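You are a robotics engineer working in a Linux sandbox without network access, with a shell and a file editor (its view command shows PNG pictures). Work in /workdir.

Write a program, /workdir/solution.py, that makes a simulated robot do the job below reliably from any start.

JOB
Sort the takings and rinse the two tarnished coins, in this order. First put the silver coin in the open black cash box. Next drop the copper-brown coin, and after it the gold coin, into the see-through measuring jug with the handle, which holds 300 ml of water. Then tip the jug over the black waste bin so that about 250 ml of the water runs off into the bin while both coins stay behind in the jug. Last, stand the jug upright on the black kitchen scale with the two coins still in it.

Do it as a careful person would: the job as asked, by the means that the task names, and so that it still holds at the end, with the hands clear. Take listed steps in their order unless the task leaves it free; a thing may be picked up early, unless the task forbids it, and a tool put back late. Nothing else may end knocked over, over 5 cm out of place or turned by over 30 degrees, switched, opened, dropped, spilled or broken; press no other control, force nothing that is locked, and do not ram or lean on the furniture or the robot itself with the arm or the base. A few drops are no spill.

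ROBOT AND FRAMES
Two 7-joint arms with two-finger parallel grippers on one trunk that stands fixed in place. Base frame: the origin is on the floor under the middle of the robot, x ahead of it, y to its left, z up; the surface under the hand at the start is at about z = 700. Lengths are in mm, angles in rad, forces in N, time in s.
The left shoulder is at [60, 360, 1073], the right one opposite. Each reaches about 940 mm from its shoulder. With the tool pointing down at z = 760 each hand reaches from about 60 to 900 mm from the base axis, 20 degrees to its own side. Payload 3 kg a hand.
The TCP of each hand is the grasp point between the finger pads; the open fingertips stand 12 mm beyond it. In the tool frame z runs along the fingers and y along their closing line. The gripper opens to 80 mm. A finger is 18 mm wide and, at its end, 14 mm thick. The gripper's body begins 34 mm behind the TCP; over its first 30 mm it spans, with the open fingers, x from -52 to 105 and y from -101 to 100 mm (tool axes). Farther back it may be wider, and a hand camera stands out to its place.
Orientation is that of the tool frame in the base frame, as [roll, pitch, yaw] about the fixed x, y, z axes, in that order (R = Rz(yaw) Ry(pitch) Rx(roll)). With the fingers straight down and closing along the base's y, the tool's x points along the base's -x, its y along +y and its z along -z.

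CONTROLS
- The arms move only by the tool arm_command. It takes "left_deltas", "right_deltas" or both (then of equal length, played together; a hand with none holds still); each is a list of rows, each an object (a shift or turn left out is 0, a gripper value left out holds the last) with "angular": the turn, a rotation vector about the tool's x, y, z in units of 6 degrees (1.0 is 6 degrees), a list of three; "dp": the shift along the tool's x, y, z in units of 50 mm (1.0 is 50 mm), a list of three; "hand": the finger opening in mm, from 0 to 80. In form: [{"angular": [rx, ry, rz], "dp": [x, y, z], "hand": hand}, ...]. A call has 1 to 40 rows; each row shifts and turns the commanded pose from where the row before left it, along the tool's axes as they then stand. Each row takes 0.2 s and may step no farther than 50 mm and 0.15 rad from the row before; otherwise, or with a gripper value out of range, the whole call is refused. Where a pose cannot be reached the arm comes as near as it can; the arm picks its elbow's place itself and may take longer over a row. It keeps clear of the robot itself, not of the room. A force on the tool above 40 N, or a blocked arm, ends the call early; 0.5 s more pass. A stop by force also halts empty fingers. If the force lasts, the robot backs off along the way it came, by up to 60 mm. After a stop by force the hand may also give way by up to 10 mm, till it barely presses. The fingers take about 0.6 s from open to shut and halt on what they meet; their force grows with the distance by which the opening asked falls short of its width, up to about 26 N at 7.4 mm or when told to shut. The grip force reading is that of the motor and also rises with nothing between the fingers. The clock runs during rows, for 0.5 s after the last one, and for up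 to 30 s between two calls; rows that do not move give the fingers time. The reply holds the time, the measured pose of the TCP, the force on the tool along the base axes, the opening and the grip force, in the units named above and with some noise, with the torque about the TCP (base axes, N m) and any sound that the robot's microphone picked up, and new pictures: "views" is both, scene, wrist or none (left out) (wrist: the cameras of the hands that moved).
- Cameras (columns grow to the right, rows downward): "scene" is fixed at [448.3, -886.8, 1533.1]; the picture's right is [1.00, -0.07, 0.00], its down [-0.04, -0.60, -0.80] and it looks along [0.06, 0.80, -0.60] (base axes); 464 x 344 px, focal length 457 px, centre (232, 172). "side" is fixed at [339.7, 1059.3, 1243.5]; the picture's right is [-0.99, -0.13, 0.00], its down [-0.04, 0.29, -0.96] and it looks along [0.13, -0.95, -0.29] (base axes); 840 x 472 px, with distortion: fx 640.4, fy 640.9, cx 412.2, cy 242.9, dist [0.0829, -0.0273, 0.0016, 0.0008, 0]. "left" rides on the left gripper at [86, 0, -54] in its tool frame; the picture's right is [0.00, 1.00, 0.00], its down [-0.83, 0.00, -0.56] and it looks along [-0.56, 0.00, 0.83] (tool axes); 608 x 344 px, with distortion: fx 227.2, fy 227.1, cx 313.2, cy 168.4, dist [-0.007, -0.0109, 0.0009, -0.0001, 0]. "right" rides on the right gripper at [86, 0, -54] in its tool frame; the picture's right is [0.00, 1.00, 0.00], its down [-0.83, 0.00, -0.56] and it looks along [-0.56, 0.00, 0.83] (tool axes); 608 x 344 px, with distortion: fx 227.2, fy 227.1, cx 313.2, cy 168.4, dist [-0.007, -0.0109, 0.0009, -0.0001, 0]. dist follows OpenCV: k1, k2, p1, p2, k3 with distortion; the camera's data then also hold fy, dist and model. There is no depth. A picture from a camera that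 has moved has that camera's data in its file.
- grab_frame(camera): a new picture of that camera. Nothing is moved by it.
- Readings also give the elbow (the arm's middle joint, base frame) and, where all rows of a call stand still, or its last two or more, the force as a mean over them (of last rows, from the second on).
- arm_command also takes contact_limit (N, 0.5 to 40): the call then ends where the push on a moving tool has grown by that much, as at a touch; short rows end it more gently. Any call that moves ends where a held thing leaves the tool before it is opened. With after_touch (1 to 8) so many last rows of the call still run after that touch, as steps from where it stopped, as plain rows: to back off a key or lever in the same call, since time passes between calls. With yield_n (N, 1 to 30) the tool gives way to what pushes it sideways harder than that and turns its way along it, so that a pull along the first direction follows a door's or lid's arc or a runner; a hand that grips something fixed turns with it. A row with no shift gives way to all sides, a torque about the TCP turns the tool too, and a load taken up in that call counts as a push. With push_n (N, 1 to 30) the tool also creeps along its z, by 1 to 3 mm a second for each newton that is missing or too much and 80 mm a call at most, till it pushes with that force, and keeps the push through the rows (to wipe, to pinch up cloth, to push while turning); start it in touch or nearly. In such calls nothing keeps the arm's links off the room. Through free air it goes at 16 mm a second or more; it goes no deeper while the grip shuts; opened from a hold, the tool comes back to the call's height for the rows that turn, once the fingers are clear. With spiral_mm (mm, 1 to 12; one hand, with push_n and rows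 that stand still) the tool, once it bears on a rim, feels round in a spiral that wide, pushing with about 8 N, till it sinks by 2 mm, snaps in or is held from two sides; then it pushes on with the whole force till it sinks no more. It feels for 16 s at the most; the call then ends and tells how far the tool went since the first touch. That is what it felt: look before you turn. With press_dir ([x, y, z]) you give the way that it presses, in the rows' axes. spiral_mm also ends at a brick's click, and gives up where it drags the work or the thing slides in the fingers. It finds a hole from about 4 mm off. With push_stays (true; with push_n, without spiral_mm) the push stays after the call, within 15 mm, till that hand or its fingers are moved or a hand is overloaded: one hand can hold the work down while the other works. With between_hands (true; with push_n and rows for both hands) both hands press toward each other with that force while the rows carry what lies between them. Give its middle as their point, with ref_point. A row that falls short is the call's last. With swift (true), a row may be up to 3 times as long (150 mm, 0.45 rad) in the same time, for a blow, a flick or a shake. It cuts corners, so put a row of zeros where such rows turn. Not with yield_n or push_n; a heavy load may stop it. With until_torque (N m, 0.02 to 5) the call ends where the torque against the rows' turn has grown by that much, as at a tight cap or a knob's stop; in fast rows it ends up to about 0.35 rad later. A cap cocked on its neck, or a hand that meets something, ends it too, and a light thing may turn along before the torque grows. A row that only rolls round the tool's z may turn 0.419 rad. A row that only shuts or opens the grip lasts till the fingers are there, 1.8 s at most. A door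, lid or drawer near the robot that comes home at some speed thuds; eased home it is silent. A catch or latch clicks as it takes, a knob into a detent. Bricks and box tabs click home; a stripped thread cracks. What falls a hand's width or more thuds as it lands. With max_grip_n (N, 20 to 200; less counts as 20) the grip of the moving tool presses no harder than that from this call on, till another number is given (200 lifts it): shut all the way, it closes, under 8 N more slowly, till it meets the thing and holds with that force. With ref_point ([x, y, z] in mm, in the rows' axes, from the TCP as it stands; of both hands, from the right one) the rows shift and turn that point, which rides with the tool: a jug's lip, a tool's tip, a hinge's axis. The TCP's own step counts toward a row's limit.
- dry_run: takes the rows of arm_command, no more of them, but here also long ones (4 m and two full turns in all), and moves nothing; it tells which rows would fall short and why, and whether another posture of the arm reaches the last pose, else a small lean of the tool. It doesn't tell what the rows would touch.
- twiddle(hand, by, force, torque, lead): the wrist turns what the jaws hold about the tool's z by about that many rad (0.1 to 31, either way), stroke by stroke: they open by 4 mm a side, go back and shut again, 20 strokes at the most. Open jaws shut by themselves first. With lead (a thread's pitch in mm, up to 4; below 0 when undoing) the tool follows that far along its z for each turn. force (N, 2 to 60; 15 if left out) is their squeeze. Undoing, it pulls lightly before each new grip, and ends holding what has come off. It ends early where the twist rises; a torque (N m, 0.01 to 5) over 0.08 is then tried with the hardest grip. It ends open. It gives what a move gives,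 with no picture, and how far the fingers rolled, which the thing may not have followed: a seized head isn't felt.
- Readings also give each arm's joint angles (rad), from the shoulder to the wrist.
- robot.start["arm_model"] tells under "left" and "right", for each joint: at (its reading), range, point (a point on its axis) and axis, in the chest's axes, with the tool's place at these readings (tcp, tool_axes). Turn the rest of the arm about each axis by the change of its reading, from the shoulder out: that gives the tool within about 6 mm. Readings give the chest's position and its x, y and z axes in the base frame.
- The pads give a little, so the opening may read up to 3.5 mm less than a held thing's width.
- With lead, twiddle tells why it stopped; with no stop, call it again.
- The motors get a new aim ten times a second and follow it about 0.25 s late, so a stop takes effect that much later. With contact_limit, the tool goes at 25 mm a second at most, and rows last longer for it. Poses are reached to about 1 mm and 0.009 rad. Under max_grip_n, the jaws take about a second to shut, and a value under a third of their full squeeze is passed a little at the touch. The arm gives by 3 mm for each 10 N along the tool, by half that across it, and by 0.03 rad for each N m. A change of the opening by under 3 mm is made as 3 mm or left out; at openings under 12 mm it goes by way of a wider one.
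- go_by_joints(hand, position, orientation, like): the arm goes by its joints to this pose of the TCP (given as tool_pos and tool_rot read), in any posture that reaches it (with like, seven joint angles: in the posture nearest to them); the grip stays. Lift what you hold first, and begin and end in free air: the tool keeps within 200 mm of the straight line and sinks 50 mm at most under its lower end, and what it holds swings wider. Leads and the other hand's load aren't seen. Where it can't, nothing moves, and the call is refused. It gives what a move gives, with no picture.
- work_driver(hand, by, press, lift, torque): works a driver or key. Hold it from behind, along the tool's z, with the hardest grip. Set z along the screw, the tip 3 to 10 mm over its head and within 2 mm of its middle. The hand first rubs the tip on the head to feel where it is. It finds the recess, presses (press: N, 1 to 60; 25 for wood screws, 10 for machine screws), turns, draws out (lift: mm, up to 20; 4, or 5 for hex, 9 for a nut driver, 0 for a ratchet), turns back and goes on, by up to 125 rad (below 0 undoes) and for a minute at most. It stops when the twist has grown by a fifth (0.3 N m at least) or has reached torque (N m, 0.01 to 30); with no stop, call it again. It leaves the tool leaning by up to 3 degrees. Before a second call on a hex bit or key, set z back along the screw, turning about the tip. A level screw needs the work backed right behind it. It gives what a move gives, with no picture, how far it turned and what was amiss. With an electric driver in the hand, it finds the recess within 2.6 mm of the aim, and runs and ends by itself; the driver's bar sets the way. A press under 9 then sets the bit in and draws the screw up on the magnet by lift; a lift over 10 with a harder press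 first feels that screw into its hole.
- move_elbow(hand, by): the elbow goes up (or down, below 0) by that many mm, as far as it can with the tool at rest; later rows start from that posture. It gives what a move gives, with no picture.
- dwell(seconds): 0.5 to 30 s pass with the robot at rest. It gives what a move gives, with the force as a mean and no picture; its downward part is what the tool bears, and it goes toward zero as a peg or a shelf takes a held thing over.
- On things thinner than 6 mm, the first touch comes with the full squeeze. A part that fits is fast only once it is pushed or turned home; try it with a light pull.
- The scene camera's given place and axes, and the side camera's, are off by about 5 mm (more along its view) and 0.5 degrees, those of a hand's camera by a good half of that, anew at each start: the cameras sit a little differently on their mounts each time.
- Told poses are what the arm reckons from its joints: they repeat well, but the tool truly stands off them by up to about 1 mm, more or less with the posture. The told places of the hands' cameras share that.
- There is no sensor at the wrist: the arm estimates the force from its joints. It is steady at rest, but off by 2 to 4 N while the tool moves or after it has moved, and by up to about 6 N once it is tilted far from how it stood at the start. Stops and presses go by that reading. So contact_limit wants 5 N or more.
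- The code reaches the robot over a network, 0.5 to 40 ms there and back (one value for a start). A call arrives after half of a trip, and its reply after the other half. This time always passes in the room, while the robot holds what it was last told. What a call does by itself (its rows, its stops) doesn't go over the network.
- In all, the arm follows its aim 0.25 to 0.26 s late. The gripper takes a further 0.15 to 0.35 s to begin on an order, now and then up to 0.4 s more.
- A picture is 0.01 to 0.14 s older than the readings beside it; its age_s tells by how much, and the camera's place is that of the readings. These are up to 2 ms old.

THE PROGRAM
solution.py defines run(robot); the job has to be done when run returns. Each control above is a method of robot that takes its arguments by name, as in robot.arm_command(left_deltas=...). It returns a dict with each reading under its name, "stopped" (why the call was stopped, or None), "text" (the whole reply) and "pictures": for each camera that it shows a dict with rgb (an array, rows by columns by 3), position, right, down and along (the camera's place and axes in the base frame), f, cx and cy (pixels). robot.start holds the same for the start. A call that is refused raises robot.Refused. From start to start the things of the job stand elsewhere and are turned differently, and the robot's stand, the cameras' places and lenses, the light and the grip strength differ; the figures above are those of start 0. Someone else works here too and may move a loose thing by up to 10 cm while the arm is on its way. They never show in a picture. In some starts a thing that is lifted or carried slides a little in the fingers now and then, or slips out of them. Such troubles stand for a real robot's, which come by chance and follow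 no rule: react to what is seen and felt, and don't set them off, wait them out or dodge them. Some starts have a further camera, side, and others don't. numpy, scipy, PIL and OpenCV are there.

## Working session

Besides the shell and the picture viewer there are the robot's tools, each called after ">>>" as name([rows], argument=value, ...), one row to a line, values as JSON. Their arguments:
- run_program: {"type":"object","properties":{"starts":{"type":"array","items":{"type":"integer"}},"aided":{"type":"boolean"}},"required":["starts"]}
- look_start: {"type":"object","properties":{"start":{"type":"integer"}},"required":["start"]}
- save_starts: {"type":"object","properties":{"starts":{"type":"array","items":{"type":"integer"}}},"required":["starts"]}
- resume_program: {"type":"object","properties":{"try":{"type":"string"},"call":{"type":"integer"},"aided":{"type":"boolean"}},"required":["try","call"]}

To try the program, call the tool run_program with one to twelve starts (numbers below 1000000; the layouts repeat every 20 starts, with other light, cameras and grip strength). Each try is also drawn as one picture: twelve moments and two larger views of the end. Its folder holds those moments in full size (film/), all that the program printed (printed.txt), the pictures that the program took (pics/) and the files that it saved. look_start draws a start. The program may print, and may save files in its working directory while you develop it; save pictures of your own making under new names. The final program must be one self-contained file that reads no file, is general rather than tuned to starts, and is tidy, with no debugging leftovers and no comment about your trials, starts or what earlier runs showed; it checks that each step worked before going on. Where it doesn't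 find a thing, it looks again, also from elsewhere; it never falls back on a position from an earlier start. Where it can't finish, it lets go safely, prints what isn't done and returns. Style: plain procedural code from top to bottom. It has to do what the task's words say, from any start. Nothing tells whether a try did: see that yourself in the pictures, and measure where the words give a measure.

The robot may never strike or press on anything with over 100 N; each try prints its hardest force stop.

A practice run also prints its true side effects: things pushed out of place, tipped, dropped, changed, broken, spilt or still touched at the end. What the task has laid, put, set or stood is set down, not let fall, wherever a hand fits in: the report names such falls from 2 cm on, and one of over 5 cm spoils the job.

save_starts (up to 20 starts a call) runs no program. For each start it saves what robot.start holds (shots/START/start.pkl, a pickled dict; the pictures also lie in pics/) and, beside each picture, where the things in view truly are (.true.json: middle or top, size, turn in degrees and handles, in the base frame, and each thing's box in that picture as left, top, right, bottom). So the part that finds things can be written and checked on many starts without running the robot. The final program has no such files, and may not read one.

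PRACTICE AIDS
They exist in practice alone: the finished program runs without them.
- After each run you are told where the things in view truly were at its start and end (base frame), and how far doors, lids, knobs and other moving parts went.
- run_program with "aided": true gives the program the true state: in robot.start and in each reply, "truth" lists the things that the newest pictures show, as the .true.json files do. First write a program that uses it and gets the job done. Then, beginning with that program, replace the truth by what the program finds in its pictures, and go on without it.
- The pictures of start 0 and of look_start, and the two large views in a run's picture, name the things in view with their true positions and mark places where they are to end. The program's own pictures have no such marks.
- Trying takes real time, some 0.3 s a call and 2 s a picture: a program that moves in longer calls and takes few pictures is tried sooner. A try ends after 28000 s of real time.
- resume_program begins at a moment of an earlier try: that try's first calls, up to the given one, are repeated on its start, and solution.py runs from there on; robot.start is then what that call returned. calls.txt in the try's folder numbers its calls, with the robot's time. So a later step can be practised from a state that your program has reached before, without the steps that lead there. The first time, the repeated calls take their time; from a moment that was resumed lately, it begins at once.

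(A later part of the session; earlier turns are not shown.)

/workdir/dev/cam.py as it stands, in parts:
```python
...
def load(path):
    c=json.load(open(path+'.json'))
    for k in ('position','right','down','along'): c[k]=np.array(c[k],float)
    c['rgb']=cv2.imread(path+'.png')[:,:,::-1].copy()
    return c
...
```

```bash
cd /workdir; ls; ls dev runs; cat dev/p1_head.py; cat dev/p2_motion.py
```

```text
dev
pics
runs
shots
solution.py
start0
v
dev:
cam.py
e1.py
e2.py
e3.py
e4.py
e5.py
kin.py
mont.py
p1_head.py
p2_motion.py
t1.py
xlib.py

runs:
002_start0
003_start0
004_start0
005_start0
006_start1
006_start14
006_start16
006_start20
006_start6
006_start8
007_start0
"""Sort three coins, rinse two of them in the jug, pour the water off and stand the jug on the scale.

Lengths are in mm and angles in rad, in the robot's base frame unless said otherwise.
A thing's place is (x, y, yaw) on the bench. `w` is a dict with the robot, its latest
readings and all that is known of the room.
"""
import cv2
import numpy as np
from scipy import ndimage
from scipy.optimize import minimize
from scipy.spatial.transform import Rotation, Slerp

UP = np.array([0.0, 0.0, 1.0])
HANDS = ("left", "right")
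BENCH = 700.0
TRAVEL_HEIGHT = BENCH + 340

COIN_WIDTH = {"silver": 21.0, "copper": 26.0, "gold": 23.0}
COIN_OPENING = 42.0

# The jug's own frame: origin under the middle of its base, x toward the handle, z up.
JUG_HEIGHT = 145.0
JUG_LIP = np.array([-72.0, 0.0, 144.0])
JUG_GRIP = np.array([78.0, 0.0, 114.0])
JUG_OPENING = 76.0
WATER_ML, POUR_ML = 300.0, 250.0
# The water that the jug can keep (ml) at a tilt toward its spout (degrees).
KEPT_ML, KEPT_TILT = (4, 26, 45, 71, 129, 188, 300), (84.8, 81.3, 78.4, 75.5, 70.2, 65.2, 56.0)

BIN_HEIGHT, BIN_RADIUS = 270.0, 120.0
BOX_HALF = np.array([125.0, 84.0, 26.5])
LID_ANGLE = np.radians(105)
SCALE_HEIGHT, PAN_OFFSET = 18.0, 18.0


class Failed(Exception):
    """A step of the job cannot be finished."""


# ---------------------------------------------------------------- geometry

def unit(v):
    return v / np.linalg.norm(v)


def wrap(angle):
    return (angle + np.pi) % (2 * np.pi) - np.pi


def heading(yaw):
    return np.array([np.cos(yaw), np.sin(yaw), 0.0])


def bearing(v):
    return np.arctan2(v[..., 1], v[..., 0])


def about(axis, angle):
    return Rotation.from_euler(axis, angle).as_matrix()


def at_height(place, z):
    return np.array([place[0], place[1], z])


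def tool_down(yaw, lean=0.0):
    """Fingers down, the camera looking toward yaw; with lean they point that way too."""
    return about("z", yaw) @ about("y", -lean) @ np.diag([-1.0, 1.0, -1.0])


def tool_yaw(R):
    return np.arctan2(-R[..., 1, 0] - R[..., 0, 1], R[..., 1, 1] - R[..., 0, 0])


def box_parts():
    """The cash box as (middle, axes, half sizes) of its tray and open lid; the hinge is at +y."""
    axes = about("x", -LID_ANGLE)
    hinge = np.array([0.0, BOX_HALF[1], 2 * BOX_HALF[2]])
    half = np.array([BOX_HALF[0], BOX_HALF[1], 13.0])
    return [(UP * BOX_HALF[2], np.eye(3), BOX_HALF), (hinge + axes @ [0, -half[1], half[2]], axes, half)]


# ---------------------------------------------------------------- the arms

STRAIGHT_ELBOW = 0.47
FOLDED_WRIST = -0.25

# Balls (x, y, z, radius) in the tool frame that enclose the hand, its camera and the last links.
HAND_BALLS = np.array(
    [(0, y, z, 31) for y in range(-78, 79, 26) for z in (-62, -85)]
    + [(-39, y, z, 17) for y in (-7, 7) for z in (-55, -72)]
    + [(94, 0, -66, 24), (55, 0, -85, 15), (0, -68, -130, 27)]
    + [(0, 0, -130, 47), (0, 0, -165, 47), (0, 0, -207, 58), (0, 0, -240, 50)], float)
# The same for the jug, in its own frame.
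JUG_BALLS = np.array(
    [(0, 0, 50, 54), (0, 0, 90, 58), (-60, 0, 133, 15), (94, 0, 38, 13), (94, 0, 75, 13)]
    + [(r * np.cos(a), r * np.sin(a), z, 15) for r, z in ((38, 13), (46, 132))
       for a in np.arange(8) * np.pi / 4], float)


def read_arm(start, hand):
    """The arm's joint axes and limits in the base frame."""
    model = start["arm_model"][hand]
    axes, origin = np.array(start["chest axes"]).T, np.array(start["chest position"])
    limits = np.array(model["range"])
    arm = {"at": np.array(model["at"]), "low": limits[:, 0], "high": limits[:, 1],
           "point": np.array(model["point"]) @ axes.T + origin,
           "axis": np.array([unit(axes @ a) for a in model["axis"]]),
           "tcp": axes @ model["tcp"] + origin,
           "R": Rotation.from_matrix(axes @ np.array(model["tool_axes"]).T).as_matrix()}
    arm["shoulder"] = arm["point"][0]
    arm["roll_sign"] = -np.sign(arm["axis"][6] @ arm["R"][:, 2])
    return arm


def forward(arm, q):
    """Tool places, tool axes, joint places and joint axes for rows of joint angles."""
    R, shift = np.tile(np.eye(3), (len(q), 1, 1)), np.zeros((len(q), 3))
    points, axes = np.zeros((2, len(q), 7, 3))
    for j in range(7):
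        points[:, j], axes[:, j] = R @ arm["point"][j] + shift, R @ arm["axis"][j]
        R = R @ Rotation.from_rotvec(np.outer(q[:, j] - arm["at"][j], arm["axis"][j])).as_matrix()
        shift = points[:, j] - R @ arm["point"][j]
    return R @ arm["tcp"] + shift, R @ arm["R"], points, axes


def inverse(arm, P, R, q=None):
    """Joint angles with the elbow up for rows of tool poses, and the ease of each (rad to spare)."""
    middle, half = (arm["low"] + arm["high"]) / 2, (arm["high"] - arm["low"]) / 2
    rounds = 24 if q is None else 9
    if q is None:
        out = bearing(P - arm["shoulder"])
        q = np.tile([0.0, 0.4, 0.0, 1.9, 0.0, 0.85, 0.0], (len(P), 1))
        q[:, 0] = out * arm["axis"][0, 2]
        q[:, 6] = middle[6] + wrap(arm["roll_sign"] * (tool_yaw(R) - out) - middle[6])
    for i in range(rounds + 1):
        tcp, axes_now, points, axes = forward(arm, q)
        miss = np.c_[(P - tcp) / 300, Rotation.from_matrix(R @ axes_now.transpose(0, 2, 1)).as_rotvec()]
        if i == rounds:
            break
        Jt = np.concatenate([np.cross(axes, tcp[:, None] - points) / 300, axes], 2)
        J = Jt.transpose(0, 2, 1)
        drift = -0.4 * ((q - middle) / half) ** 7 - 0.2 * q * np.eye(7)[2]
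        drift = drift[..., None] * (i < rounds - 3)
        step = (Jt @ np.linalg.solve(J @ Jt + 2e-3 * np.eye(6), miss[..., None] - J @ drift) + drift)[..., 0]
        q = np.clip(q + step / np.maximum(1, np.abs(step).max(1, keepdims=True) / 0.4), arm["low"], arm["high"])
    ease = np.minimum(q - arm["low"], arm["high"] - q).min(1)
    ease = np.minimum(ease, np.minimum(q[:, 3] - STRAIGHT_ELBOW, q[:, 5] - FOLDED_WRIST))
    short = 300 * np.linalg.norm(miss, axis=1)
    return q, np.where(short < 3, ease, -0.2 - short / 100)


def hand_balls(opening, grip=None):
    """Balls for the fingers, the hand and a jug in it; the fingers' are small, as they may come close."""
    fingers = [(0, s * (opening / 2 + out), z, -2) for s in (-1, 1) for out, z in ((7, 8), (14, -18))]
    balls = np.vstack([HAND_BALLS, fingers])
    if grip is None:
        return balls
    return np.vstack([balls, np.c_[(JUG_BALLS[:, :3] - grip[0]) @ grip[1], JUG_BALLS[:, 3]]])


def arm_balls(arm, q, balls):
    """Middles (pose, ball, xyz) and radii of the balls round a whole arm."""
    tcp, R, points, axes = forward(arm, q)
    elbow, wrist, across = points[:, 3], points[:, 5], axes[:, 5]
    links = [wrist + t * (elbow - wrist) + bulge * across
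             for t, bulge in ((0, 0), (0, 65), (0.2, 55), (0.4, 35), (0.6, 0), (0.8, 0), (1, 0))]
    hand = tcp[:, None] + balls[:, :3] @ R.transpose(0, 2, 1)
    return np.concatenate([hand, np.stack(links, 1)], 1), np.r_[balls[:, 3], np.full(len(links), 63.0)]


def cone_distance(X, place, low_radius, top_radius, low, top):
    radius = np.interp(X[..., 2], [low, top], [low_radius, top_radius])
    aside, above = np.linalg.norm(X[..., :2] - place[:2], axis=-1) - radius, X[..., 2] - top
    return np.hypot(np.maximum(aside, 0), np.maximum(above, 0)) + np.minimum(np.maximum(aside, above), 0)


def block_distance(X, middle, axes, half):
    outside = np.abs((X - middle) @ axes) - half
    return np.linalg.norm(np.maximum(outside, 0), axis=-1) + np.minimum(outside.max(-1), 0)


def clearance(w, hand, q, balls, ignore=()):
    """How far the arm stays from the things, the bench, the robot's stand and the other arm."""
    X, radii = arm_balls(w["arm"][hand], q, balls)
    room = [block_distance(X, np.array([0, 0, 370]), np.eye(3), np.array([180, 480, 370]))]
    room += [cone_distance(X, arm["shoulder"], 75, 75, 0, arm["shoulder"][2]) for arm in w["arm"].values()]
    for name, place in w["things"].items():
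        if name in ignore:
            continue
        if name == "jug":
            for out, *cone in ((0, 50, 60, 0, 145), (-57, 0, 16, 100, 145), (72, 12, 12, 0, 137), (90, 13, 13, 0, 137)):
                room.append(cone_distance(X - UP * w["jug_base"], place + out * heading(place[2]), *cone))
        elif name == "bin":
            room.append(cone_distance(X, place, 105, BIN_RADIUS + 3, BENCH, BENCH + BIN_HEIGHT))
        elif name == "box":
            turn = about("z", place[2])
            room += [block_distance(X, at_height(place, BENCH) + turn @ middle, turn @ axes, half)
                     for middle, axes, half in box_parts()]
        elif name in COIN_WIDTH:
            room.append(cone_distance(X, place, 14, 14, BENCH, BENCH + 2))
    other = other_hand(hand)
    middles, sizes = arm_balls(w["arm"][other], joints(w, other)[None], HAND_BALLS[::3])
    room += [np.linalg.norm(X - middle, axis=-1) - size - 30 for middle, size in zip(middles[0], sizes)]
    gaps = np.min(room, 0) - radii
    body = len(HAND_BALLS)
    return np.minimum(gaps.min(1), (X[:, :body, 2] - radii[:body]).min(1) - BENCH + 10)


def rate_paths(w, hand, paths, balls, ignore=(), q=None):
    """Follow paths (lists of poses) in thought; the first joint angles, least ease and least clearance of each."""
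    ease, gap, first = np.inf, np.inf, None
    for poses in zip(*paths):
        q, spare = inverse(w["arm"][hand], np.array([p for p, _ in poses]), np.array([R for _, R in poses]), q)
        ease, gap = np.minimum(ease, spare), np.minimum(gap, clearance(w, hand, q, balls, ignore))
        first = q if first is None else first
    return first, ease, gap


def merit(ease, gap, wanted_gap=25.0):
    """0 where reach and room are ample, -1 where either is used up."""
    ease, gap = np.minimum(ease / 0.45 - 1, 0), np.minimum(gap / wanted_gap - 1, 0)
    return np.minimum(ease, gap) + 0.1 * np.maximum(ease, gap)


# ---------------------------------------------------------------- moving

def other_hand(hand):
    return HANDS[1 - HANDS.index(hand)]


def joints(w, hand):
    return np.array(w["now"][hand + "_joint angles"])


def opening(w, hand):
    return w["now"][hand + "_grip_width"]


def tool_pose(w, hand):
    return np.array(w["now"][hand + "_tool_pos"]), Rotation.from_euler("xyz", w["now"][hand + "_tool_rot"]).as_matrix()


def call(w, control, **arguments):
    reply = getattr(w["robot"], control)(**arguments)
    w["now"].update(reply)
    return reply


def make_rows(poses, step, turn):
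    """Rows of arm_command through the poses, which start and end softly."""
    P, R = np.array([p for p, _ in poses]), Rotation.from_matrix(np.array([R for _, R in poses]))
    effort = np.maximum(np.linalg.norm(np.diff(P, axis=0), axis=1) / step, (R[:-1].inv() * R[1:]).magnitude() / turn)
    knots = np.r_[0, np.cumsum(effort + 1e-6)]
    count = int(np.ceil(knots[-1]))
    shares = np.r_[0, 0.5, np.ones(count - 1), 0.5] if count > 2 else np.r_[0, np.ones(count)]
    times = np.minimum(np.cumsum(shares) / count, 1) * knots[-1]
    P, R = np.stack([np.interp(times, knots, c) for c in P.T], 1), Slerp(knots, R)(times)
    shifts = R[:-1].inv().apply(np.diff(P, axis=0)) / 50
    turns = (R[:-1].inv() * R[1:]).as_rotvec() / np.radians(6)
    return [{"dp": dp.tolist(), "angular": angular.tolist()} for dp, angular in zip(shifts, turns)]


def pose_error(w, hand, pose):
    p, R = tool_pose(w, hand)
    return max(np.linalg.norm(p - pose[0]), 100 * Rotation.from_matrix(R.T @ pose[1]).magnitude())


def move(w, hand, poses, step=45.0, turn=0.14, **options):
    """Lead the tool through the poses; False if the robot stopped it on the way."""
    rows = make_rows([tool_pose(w, hand)] + list(poses), step, turn)
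    for i in range(0, len(rows), 40):
        if call(w, "arm_command", **{hand + "_deltas": rows[i:i + 40]}, **options)["stopped"]:
            return False
    return True


def reach(w, hand, poses, step=45.0, turn=0.14, within=2.0):
    """Move, and make up for what is left at the end; False if the tool did not get there."""
    if not move(w, hand, poses, step, turn):
        return False
    for _ in range(2):
        if within < pose_error(w, hand, poses[-1]) < 40 and not move(w, hand, poses[-1:], step, turn):
            return False
    return pose_error(w, hand, poses[-1]) < within + 3


def in_reach(w, hand, poses):
    rows = make_rows([tool_pose(w, hand)] + list(poses), 60.0, 0.2)[:40]
    return "every row is in reach" in w["robot"].dry_run(**{hand + "_deltas": rows})["text"]


def set_opening(w, hand, width):
    call(w, "arm_command", **{hand + "_deltas": [{"hand": width}]})


def touch_down(w, hand, pose):
    """Creep toward the pose; True if something was met before it."""
    return not move(w, hand, [pose], step=1.5, contact_limit=5)


def backed_off(pose, distance):
    return pose[0] - distance * pose[1][:, 2], pose[1]


def raised(pose, height):
    return pose[0] + UP * height, pose[1]


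def route(w, hand, goal, balls, ignore=(), lowest=0.0, risk=None):
    """A clear way to the goal: up, across (turning the way the wrist allows) and down."""
    arm, (p0, R0), (p1, R1) = w["arm"][hand], tool_pose(w, hand), goal
    q0, q1 = joints(w, hand), inverse(arm, p1[None], R1[None])[0][0]
    swing = arm["roll_sign"] * (q1[6] - q0[6]) + wrap(bearing(p1 - arm["shoulder"]) - bearing(p0 - arm["shoulder"]))
    swing += wrap(tool_yaw(R1) - tool_yaw(R0) - swing)
    shares = np.linspace(0, 1, 15)
    leans = Slerp([0, 1], Rotation.from_matrix([R0, about("z", -swing) @ R1]))(shares).as_matrix()
    turns = [about("z", t * swing) @ lean for t, lean in zip(shares, leans)]
    aside = heading(bearing(p1 - p0) + np.pi / 2)
    paths, costs = [], []
    for height in np.maximum(lowest, BENCH + np.array([0, 130, 180, 240, 300, 350, 420])):
        for bow in (0, -60, 60, -120, 120, -190, 190):
            line = [p0 + t * (p1 - p0) + bow * np.sin(np.pi * t) * aside for t in shares]
            line = [at_height(p, max(p[2], height)) for p in line]
            path = [((p0 + line[0]) / 2, R0), *zip(line, turns), ((p1 + line[-1]) / 2, R1), goal]
            points = np.array([p0] + [p for p, _ in path])
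            paths.append(path)
            costs.append(np.linalg.norm(np.diff(points, axis=0), axis=1).sum() / 2500 + (risk(points) if risk else 0))
    _, ease, gap = rate_paths(w, hand, paths, balls, ignore, np.tile(q0, (len(paths), 1)))
    best = np.argmax(merit(ease + 0.2, gap, 35.0) - costs)
    if gap[best] < 2 or ease[best] < -0.2:
        return None
    return paths[best]


def travel(w, hand, goal):
    """Bring an empty hand to a pose in free air."""
    balls = hand_balls(opening(w, hand))
    path = route(w, hand, goal, balls, lowest=BENCH + 130)
    if path and reach(w, hand, path, within=4):
        return True
    p, R = tool_pose(w, hand)
    move(w, hand, [(at_height(p, max(p[2], TRAVEL_HEIGHT)), R)])
    above = at_height(goal[0], max(goal[0][2], TRAVEL_HEIGHT))
    try:
        call(w, "go_by_joints", hand=hand, position=above.tolist(),
             orientation=Rotation.from_matrix(goal[1]).as_euler("xyz").tolist(),
             like=inverse(w["arm"][hand], above[None], goal[1][None])[0][0].tolist())
    except w["robot"].Refused:
        return False
    return reach(w, hand, [goal], within=4)


def park(w, hand):
    """Out of the other arm's way, with the camera on the bench."""
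    side = np.sign(w["arm"][hand]["shoulder"][1])
    pose = np.array([400.0, side * 520, BENCH + 560]), tool_down(-side * 0.9, 0.1)
    if pose_error(w, hand, pose) > 15:
        travel(w, hand, pose)
```

```bash
cd /workdir; cat dev/xlib.py; cat dev/cam.py; cat dev/mont.py; cat dev/e5.py; cat dev/e4.py
```

```text
import numpy as np, cv2, time, pickle
from scipy.spatial.transform import Rotation as Rot
S = {}
def unit(v):
    v=np.asarray(v,float); return v/np.linalg.norm(v)
def upd(r):
    S['r']={**S.get('r',{}),**r}
    if r.get('truth'):
        tr=r['truth']
        tr=tr['things'] if isinstance(tr,dict) else tr
        S['truth']=tr
    return r
def pose(h):
    r=S['r']; return np.array(r[h+'_tool_pos'],float), Rot.from_euler('xyz',r[h+'_tool_rot']).as_matrix()
def down(yaw,pitch=0.0):
    # yaw: direction of tool -x (the way the camera looks) ; pitch>0: fingers point forward
    R=Rot.from_euler('z',yaw).as_matrix()@Rot.from_euler('y',-pitch).as_matrix()@np.diag([-1.,1,-1])
    return R
def mkrows(p0,R0,p1,R1,step=45,turn=0.14,grip=None):
    rv=Rot.from_matrix(R0.T@R1).as_rotvec()
    n=max(1,int(np.ceil(max(np.linalg.norm(p1-p0)/step,np.linalg.norm(rv)/turn))))
    rows=[]
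    for i in range(n):
        Ri=R0@Rot.from_rotvec(rv*i/n).as_matrix()
        row={'dp':(Ri.T@(p1-p0)/n/50).tolist(),'angular':(rv/n/np.radians(6)).tolist()}
        if grip is not None: row['hand']=grip
        rows.append(row)
    return rows
def show(h,tag=''):
    r=S['r']
    print(tag,h,'t',r['time_s'],'p',r[h+'_tool_pos'],'rot',r[h+'_tool_rot'],'F',r[h+'_ft_force'],'M',r[h+'_moment'],'w',r[h+'_grip_width'],'gf',r[h+'_grasp_force'],'q',r[h+'_joint angles'],'stop',r['stopped'])
def go(robot,h,p,R=None,step=45,turn=0.14,grip=None,tag='',**kw):
    p0,R0=pose(h); p=np.array(p,float)
    if R is None: R=R0
    rows=mkrows(p0,R0,p,R,step,turn,grip)
    for i in range(0,len(rows),40):
        k=dict(kw)
        if i+40<len(rows): k.pop('views',None)
        r=upd(robot.arm_command(**{h+'_deltas':rows[i:i+40]},**k))
        if r['stopped']: break
    show(h,tag)
    return r
def grip(robot,h,w,**kw):
    r=upd(robot.arm_command(**{h+'_deltas':[{'hand':w}]},**kw)); show(h,'grip'); return r
def thing(name,size=None):
    for t in S['truth']:
        if t['name']==name and (size is None or abs(t['size'][0]-size)<0.6): return t
def lookat(eye,target,up=(0,0,1)):
    a=unit(np.array(target,float)-eye)
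    # fingers appear low in the picture; picture's down = 'up'
    d=np.array(up,float); d=unit(d-a*(d@a)); r=np.cross(d,a)
    C=np.c_[r,d,a]
    Ct=np.c_[[0,1,0],unit([-0.8268,0,-0.5626]),unit([-0.5626,0,0.8268])]
    R=C@Ct.T
    return np.array(eye,float)-R@np.array([86,0,-54.]),R

Z=np.array([0,0,1.])
def jug():
    t=thing('measuring jug'); a=np.radians(t['yaw']); u=np.array([np.cos(a),np.sin(a),0])
    return np.array([t['centre'][0],t['centre'][1],t['foot_top_z'][0]])-14.2*u,u,a
def rep(robot,tag):
    upd(robot.grab_frame(camera='scene')); t=thing('measuring jug'); print('   TRUTH',tag,t and (t['centre'],t['yaw'],t['tilt'],t['foot_top_z']))
def wide(u,lean,side):
    c=u*np.cos(lean)-Z*np.sin(lean); tz=-u*np.sin(lean)-Z*np.cos(lean)
    y=side*c; return np.c_[np.cross(y,tz),y,tz]
def azv(deg):
    a=np.radians(deg); return np.array([np.cos(a),np.sin(a),0])
def pourpose(lipxy,u,th,lean,side,lipz=None):
    T=Rot.from_rotvec(np.cross(u,Z)*np.radians(th)).as_matrix()
    lip=np.array([lipxy[0],lipxy[1],lipz or np.interp(th,[0,45,55,75],[1145,1085,1063,1015])])
    return lip+T@(u*150-Z*30),T@wide(u,np.radians(lean),side)
def path(robot,h,poses,step=45,turn=0.14,tag='',**kw):
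    p0,R0=pose(h); rows=[]
    for p,R in poses:
        rows+=mkrows(p0,R0,p,R,step,turn); p0,R0=p,R
    for i in range(0,len(rows),40):
        k=dict(kw)
        if i+40<len(rows): k.pop('views',None)
        r=upd(robot.arm_command(**{h+'_deltas':rows[i:i+40]},**k))
        if r['stopped']: break
    show(h,tag); return r
def best_ik(arm,P,RR):
    best=None;n=len(P)
    for q7 in (-3,-1.5,0,1.5):
        q0=np.tile(arm['at'],(n,1));q0[:,6]=q7
        r=ik(arm,np.array(P),np.array(RR),q0)
        if best is None: best=list(r)
        else:
            k=(r[2]-r[1])>(best[2]-best[1])
            for b,x in zip(best,r): b[k]=x[k]
    return best
def goj(robot,h,p,R,q):
    r=upd(robot.go_by_joints(hand=h,position=list(map(float,p)),orientation=Rot.from_matrix(R).as_euler('xyz').tolist(),like=list(map(float,q))))
    show(h,'goj'); print('      like',np.round(q,2)); return r
import numpy as np, cv2, json
def load(path):
    c=json.load(open(path+'.json'))
    for k in ('position','right','down','along'): c[k]=np.array(c[k],float)
    c['rgb']=cv2.imread(path+'.png')[:,:,::-1].copy()
    return c
def proj(c,P):
    d=np.asarray(P,float)-c['position']
    z=d@c['along']; x=d@c['right']/z; y=d@c['down']/z
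    if 'dist' in c:
        k1,k2,p1,p2,k3=c['dist']; r2=x*x+y*y; k=1+k1*r2+k2*r2*r2+k3*r2**3
        x,y=x*k+2*p1*x*y+p2*(r2+2*x*x), y*k+p1*(r2+2*y*y)+2*p2*x*y
    return np.stack([c['cx']+c['f']*x,c['cy']+c.get('fy',c['f'])*y],-1)
def ray(c,uv):
    K=np.array([[c['f'],0,c['cx']],[0,c.get('fy',c['f']),c['cy']],[0,0,1]])
    n=cv2.undistortPoints(np.array(uv,float).reshape(-1,1,2),K,np.array(c.get('dist',[0]*5),float)).reshape(-1,2)
    return n[:,:1]*c['right']+n[:,1:]*c['down']+c['along']
def onplane(c,uv,p0,n):
    d=ray(c,uv); t=((np.array(p0)-c['position'])@n)/(d@n); return c['position']+d*t[:,None]
import sys,cv2,numpy as np
def mont(files,out,n=2,s=1.0,lab=True):
    ims=[cv2.imread(f) if isinstance(f,str) else f for f in files]
    ims=[cv2.resize(i,None,fx=s,fy=s,interpolation=cv2.INTER_CUBIC if s>1 else cv2.INTER_AREA) for i in ims]
    H=max(i.shape[0] for i in ims);W=max(i.shape[1] for i in ims);o=[]
    for f,i in zip(files,ims):
        a=np.zeros((H,W,3),np.uint8);a[:i.shape[0],:i.shape[1]]=i
        if lab and isinstance(f,str): cv2.putText(a,f.split('/')[-1][:-4],(4,14),0,0.5,(0,255,255),1)
        o.append(a)
    while len(o)%n:o.append(np.zeros_like(o[0]))
    cv2.imwrite(out,np.vstack([np.hstack(o[j:j+n]) for j in range(0,len(o),n)]))
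if __name__=='__main__':
    mont(sys.argv[4:],sys.argv[1],int(sys.argv[2]),float(sys.argv[3]))
def show(h,tag=''): pass
def run(robot):
    upd(robot.start); h='right'
    def coin():
        upd(robot.grab_frame(camera='scene')); t=thing('coin',21); return np.array(t['centre']),t['tilt']
    def pick(c,yaw,ph,off):
        R=down(yaw,ph); f=azv(np.degrees(yaw))*(np.sign(ph) or 1); a=abs(ph)
        heel=12*np.sin(a)-9*np.cos(a) if ph else 0
        p=np.array([c[0],c[1],700+12*np.cos(a)+9*np.sin(a)])-f*(heel+off)
        go(robot,h,p+Z*40,R,grip=42); go(robot,h,p+Z*6,R,step=20); go(robot,h,p-Z*6,R,step=1.5,contact_limit=5)
        zt=pose(h)[0][2]; F=S['r'][h+'_ft_force']; grip(robot,h,0); w0=S['r'][h+'_grip_width']
        p1=pose(h)[0]; go(robot,h,p1+Z*30,R,step=10); w=S['r'][h+'_grip_width']; c2,tl=coin()
        print(round(np.degrees(ph)),off,'dz %.1f'%(zt-p[2]),F[2],w0,w,'coin-tcp',np.round(c2-pose(h)[0]),tl)
        return p1,R,w>15
    def put(p,R):
        go(robot,h,p+Z*30,R); go(robot,h,p+Z*1.5,R,step=10); grip(robot,h,42); go(robot,h,p+Z*40,R)
    c,_=coin(); go(robot,h,[c[0],c[1],950],down(0))
    p,R,ok=pick(c,0,0,0); go(robot,h,[400,-230,760]); put(np.array([520,-290,p[2]]),R)
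    for ph,offs in ((0,(7,-7)),(10,(0,4,9,13)),(-10,(0,9)),(20,(-2,2,6,9)),(-20,(0,5)),(30,(-1,2,5))):
        for off in offs:
            c,_=coin(); p,R,ok=pick(c,np.pi/2*0.5,np.radians(ph),off)
            if ok: put(p,R)
            else: grip(robot,h,42)
def run(robot):
    upd(robot.start); h='left'; lean=np.radians(10); arm=arm_of(robot.start,h)
    B=np.array(thing('waste bin')['centre']); Sc=np.array(thing('kitchen scale pan')['top'])
    A,u,a=jug()
    go(robot,'right',[350,-500,1200],down(0))
    d=unit((A-[60,360,0])*[1,1,0])
    for dist,zc in ((200,260),(170,150)):
        p,R=lookat(A-d*dist+Z*zc,A+Z*60,up=Z)
        q,err,mg=best_ik(arm,[p],[R]); print(err,mg)
        if dist==200: go(robot,h,[p[0],p[1],1150],down(np.arctan2(d[1],d[0])))
        if p[2]>870 or np.linalg.norm((p-A)[:2])>110: go(robot,h,p,R,views='wrist')
    go(robot,h,A+Z*330+u*78,down(np.arctan2(d[1],d[0])))
    p=A+u*78+Z*114
    q,err,mg=best_ik(arm,[p+Z*120]*2,[wide(u,lean,1),wide(u,lean,-1)]); k=np.argmax(mg-err); side=(1,-1)[k]
    R=wide(u,lean,side); goj(robot,h,p+Z*120,R,q[k])
    go(robot,h,p-R[:,2]*50,R,grip=76); go(robot,h,p,R,step=20,views='wrist'); grip(robot,h,0); go(robot,h,p+Z*150,R,step=15,views='wrist')
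    us=unit((np.array([60,360,0])-Sc)*[1,1,0]); Rs=wide(us,lean,side); ps=Sc+us*84+Z*114
    a1=np.arctan2(us[1],us[0]); a0=a1+(a-a1+np.pi)%(2*np.pi)-np.pi
    path(robot,h,[(A+Z*264+azv(np.degrees(t))*78,wide(azv(np.degrees(t)),lean,side)) for t in np.linspace(a0,a1,8)],turn=0.1)
    go(robot,h,ps+Z*100,Rs,step=30); go(robot,h,ps+Z*12,Rs,step=20); go(robot,h,ps+Z*2,Rs,step=3)
    grip(robot,h,76); upd(robot.dwell(seconds=2)); go(robot,h,ps-Rs[:,2]*50,Rs,views='wrist',tag='WEIGH')
```

```bash
cd /workdir; ls shots/0 shots/0/pics; python3 - <<'E'
import pickle,json
s=pickle.load(open('shots/0/start.pkl','rb'))
for k,v in s.items():
    if k=='pictures':
        for c,p in v.items(): print(c,{a:(b.shape if hasattr(b,'shape') and b.ndim>1 else b) for a,b in p.items()})
    else: print(k, str(v)[:700])
E
cat shots/0/pics/000_scene.true.json | head -c 4000; echo; python3 dev/mont.py v/m.png 4 1 shots/{0,1,2,3,4,5,6,7,8,9,10,11}/pics/000_scene.png
```

```text
shots/0:
pics
start.pkl

shots/0/pics:
000_left.json
000_left.png
000_left.true.json
000_right.json
000_right.png
000_right.true.json
000_scene.json
000_scene.png
000_scene.true.json
000_side.json
000_side.png
000_side.true.json
stopped None
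text time_s: 0.0
left_tool_pos: [619.5, 157.8, 1201.2]
left_tool_rot: [-3.141, 0.0, -3.142]
left_ft_force: [0.0, 0.0, 0.0]
left_moment: [0.0, 0.0, 0.0]
left_grip_width: 80.0
left_grasp_force: 0.1
left_joint angles: [0.246, 0.105, 0.108, 1.602, -0.012, 1.435, 0.354]
left_elbow: [169.1, 323.0, 1379.0]
right_tool_pos: [574.2, -237.9, 1277.6]
right_tool_rot: [3.141, 0.0, 3.14]
right_ft_force: [0.0, 0.0, 0.0]
right_moment: [0.0, 0.0, 0.0]
right_grip_width: 80.0
right_grasp_force: 0.0
right_joint angles: [0.129, -0.075, 0.099, 1.625, 0.007, 1.592, 0.229]
right_elbow: [115.9, -345.0, 1394.2]
chest position: [0.2, 0.0, 1072.9]
chest axes: [[1.0, -0.0002, 0.0], [0.0002, 1.0, 0.0], [0.0, 0.0, 1.0]]
time_s 0.0
left_tool_pos [619.5, 157.8, 1201.2]
left_tool_rot [-3.141, 0.0, -3.142]
left_ft_force [0.0, 0.0, 0.0]
left_moment [0.0, 0.0, 0.0]
left_grip_width 80.0
left_grasp_force 0.1
left_joint angles [0.246, 0.105, 0.108, 1.602, -0.012, 1.435, 0.354]
left_elbow [169.1, 323.0, 1379.0]
right_tool_pos [574.2, -237.9, 1277.6]
right_tool_rot [3.141, 0.0, 3.14]
right_ft_force [0.0, 0.0, 0.0]
right_moment [0.0, 0.0, 0.0]
right_grip_width 80.0
right_grasp_force 0.0
right_joint angles [0.129, -0.075, 0.099, 1.625, 0.007, 1.592, 0.229]
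right_elbow [115.9, -345.0, 1394.2]
chest position [0.2, 0.0, 1072.9]
chest axes [[1.0, -0.0002, 0.0], [0.0002, 1.0, 0.0], [0.0, 0.0, 1.0]]
scene {'position': array([ 448.3, -886.8, 1533.1]), 'right': array([ 0.9976, -0.069 ,  0.    ]), 'down': array([-0.0414, -0.5985, -0.8   ]), 'along': array([ 0.0552,  0.7981, -0.5999]), 'f': 456.8, 'cx': 232.0, 'cy': 172.0, 'age_s': 0.111, 'rgb': (344, 464, 3)}
right {'position': array([ 488.3, -237.9, 1331.9]), 'right': array([ 0.0017,  1.    , -0.0021]), 'down': array([ 8.268e-01, -2.000e-04,  5.626e-01]), 'along': array([ 0.5626, -0.0026, -0.8268]), 'f': 227.2, 'cx': 313.2, 'cy': 168.4, 'fy': 227.1, 'dist': array([-0.007 , -0.0109,  0.0009, -0.0001,  0.    ]), 'model': 'radial', 'age_s': 0.04, 'rgb': (344, 608, 3)}
left {'position': array([ 532.3,  156.9, 1255.6]), 'right': array([ 9.0e-04,  1.0e+00, -2.1e-03]), 'down': array([8.266e-01, 4.000e-04, 5.628e-01]), 'along': array([ 0.5628, -0.0022, -0.8266]), 'f': 227.2, 'cx': 313.2, 'cy': 168.4, 'fy': 227.1, 'dist': array([-0.007 , -0.0109,  0.0009, -0.0001,  0.    ]), 'model': 'radial', 'age_s': 0.037, 'rgb': (344, 608, 3)}
side {'position': array([ 339.7, 1059.3, 1243.5]), 'right': array([-0.9912, -0.1321,  0.    ]), 'down': array([-0.0383,  0.2876, -0.957 ]), 'along': array([ 0.1264, -0.9486, -0.2901]), 'f': 640.4, 'cx': 412.2, 'cy': 242.9, 'fy': 640.9, 'dist': array([ 0.0829, -0.0273,  0.0016,  0.0008,  0.    ]), 'model': 'radial', 'age_s': 0.121, 'rgb': (472, 840, 3)}
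arm_model {'left': {'at': [0.24539, 0.10542, 0.10804, 1.60291, -0.01152, 1.43414, 0.355], 'range': [[-2.86234, 2.86234], [-1.72788, 1.72788], [-2.86234, 2.86234], [0.10472, 3.03687], [-2.86234, 2.86234], [-0.57596, 3.12414], [-3.64774, 2.07694]], 'point': [[60.0, 360.0, 0.0], [60.0, 360.0, 0.0], [92.2, 351.9, 314.2], [169.2, 323.5, 305.6], [536.9, 188.5, 334.9], [536.9, 188.5, 334.9], [619.4, 157.9, 227.9]], 'axis': [[0.0, 0.0, -1.0], [0.243, 0.97, 0.0], [-0.102, 0.0256, -0.9945], [0.3455, 0.9383, -0.0113], [-0.9291, 0.3438, 0.1365], [0.347, 0.9379, 0.0], [0.0002, -0.0001, 1.0]], 'slides': [False, False, False, False, False, False, False], 'tcp': [619.4, 157.9, 127.9], 'tool_axes': [[-1.0, -0.0006, 0.
{"time_s": 0.0, "things": [{"name": "coin", "centre": [390.0, -129.0, 701.0], "size": [21.0, 21.0, 2.0], "yaw": -98.0, "tilt": 0, "foot_top_z": [700.0, 702.0], "box": [180, 259, 189, 267]}, {"name": "cash box", "centre": [773.0, -312.0, 726.0], "size": [250.0, 168.0, 53.0], "yaw": -177.0, "tilt": 0, "foot_top_z": [700.0, 753.0], "box": [302, 268, 432, 344]}, {"name": "coin", "centre": [405.0, -250.0, 701.0], "size": [26.0, 26.0, 2.0], "yaw": -90.0, "tilt": 0, "foot_top_z": [700.0, 702.0], "box": [185, 300, 197, 310]}, {"name": "measuring jug", "centre": [520.0, -50.0, 772.0], "size": [173.0, 120.0, 145.0], "yaw": 130.0, "tilt": 0, "foot_top_z": [700.0, 845.0], "handles": [[468.0, 12.0, 780.0]], "box": [210, 180, 267, 254]}, {"name": "coin", "centre": [405.0, 150.0, 701.0], "size": [23.0, 23.0, 2.0], "yaw": -90.0, "tilt": 0, "foot_top_z": [700.0, 702.0], "box": [187, 186, 195, 191]}, {"name": "waste bin", "centre": [510.0, 350.0, 835.0], "size": [240.0, 240.0, 270.0], "yaw": -90.0, "tilt": 0, "foot_top_z": [700.0, 970.0], "box": [181, 54, 265, 166]}, {"name": "kitchen scale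 pan", "top": [778.0, 80.0, 718.0], "size": [146.0, 140.0], "yaw": -90.0}]}
```

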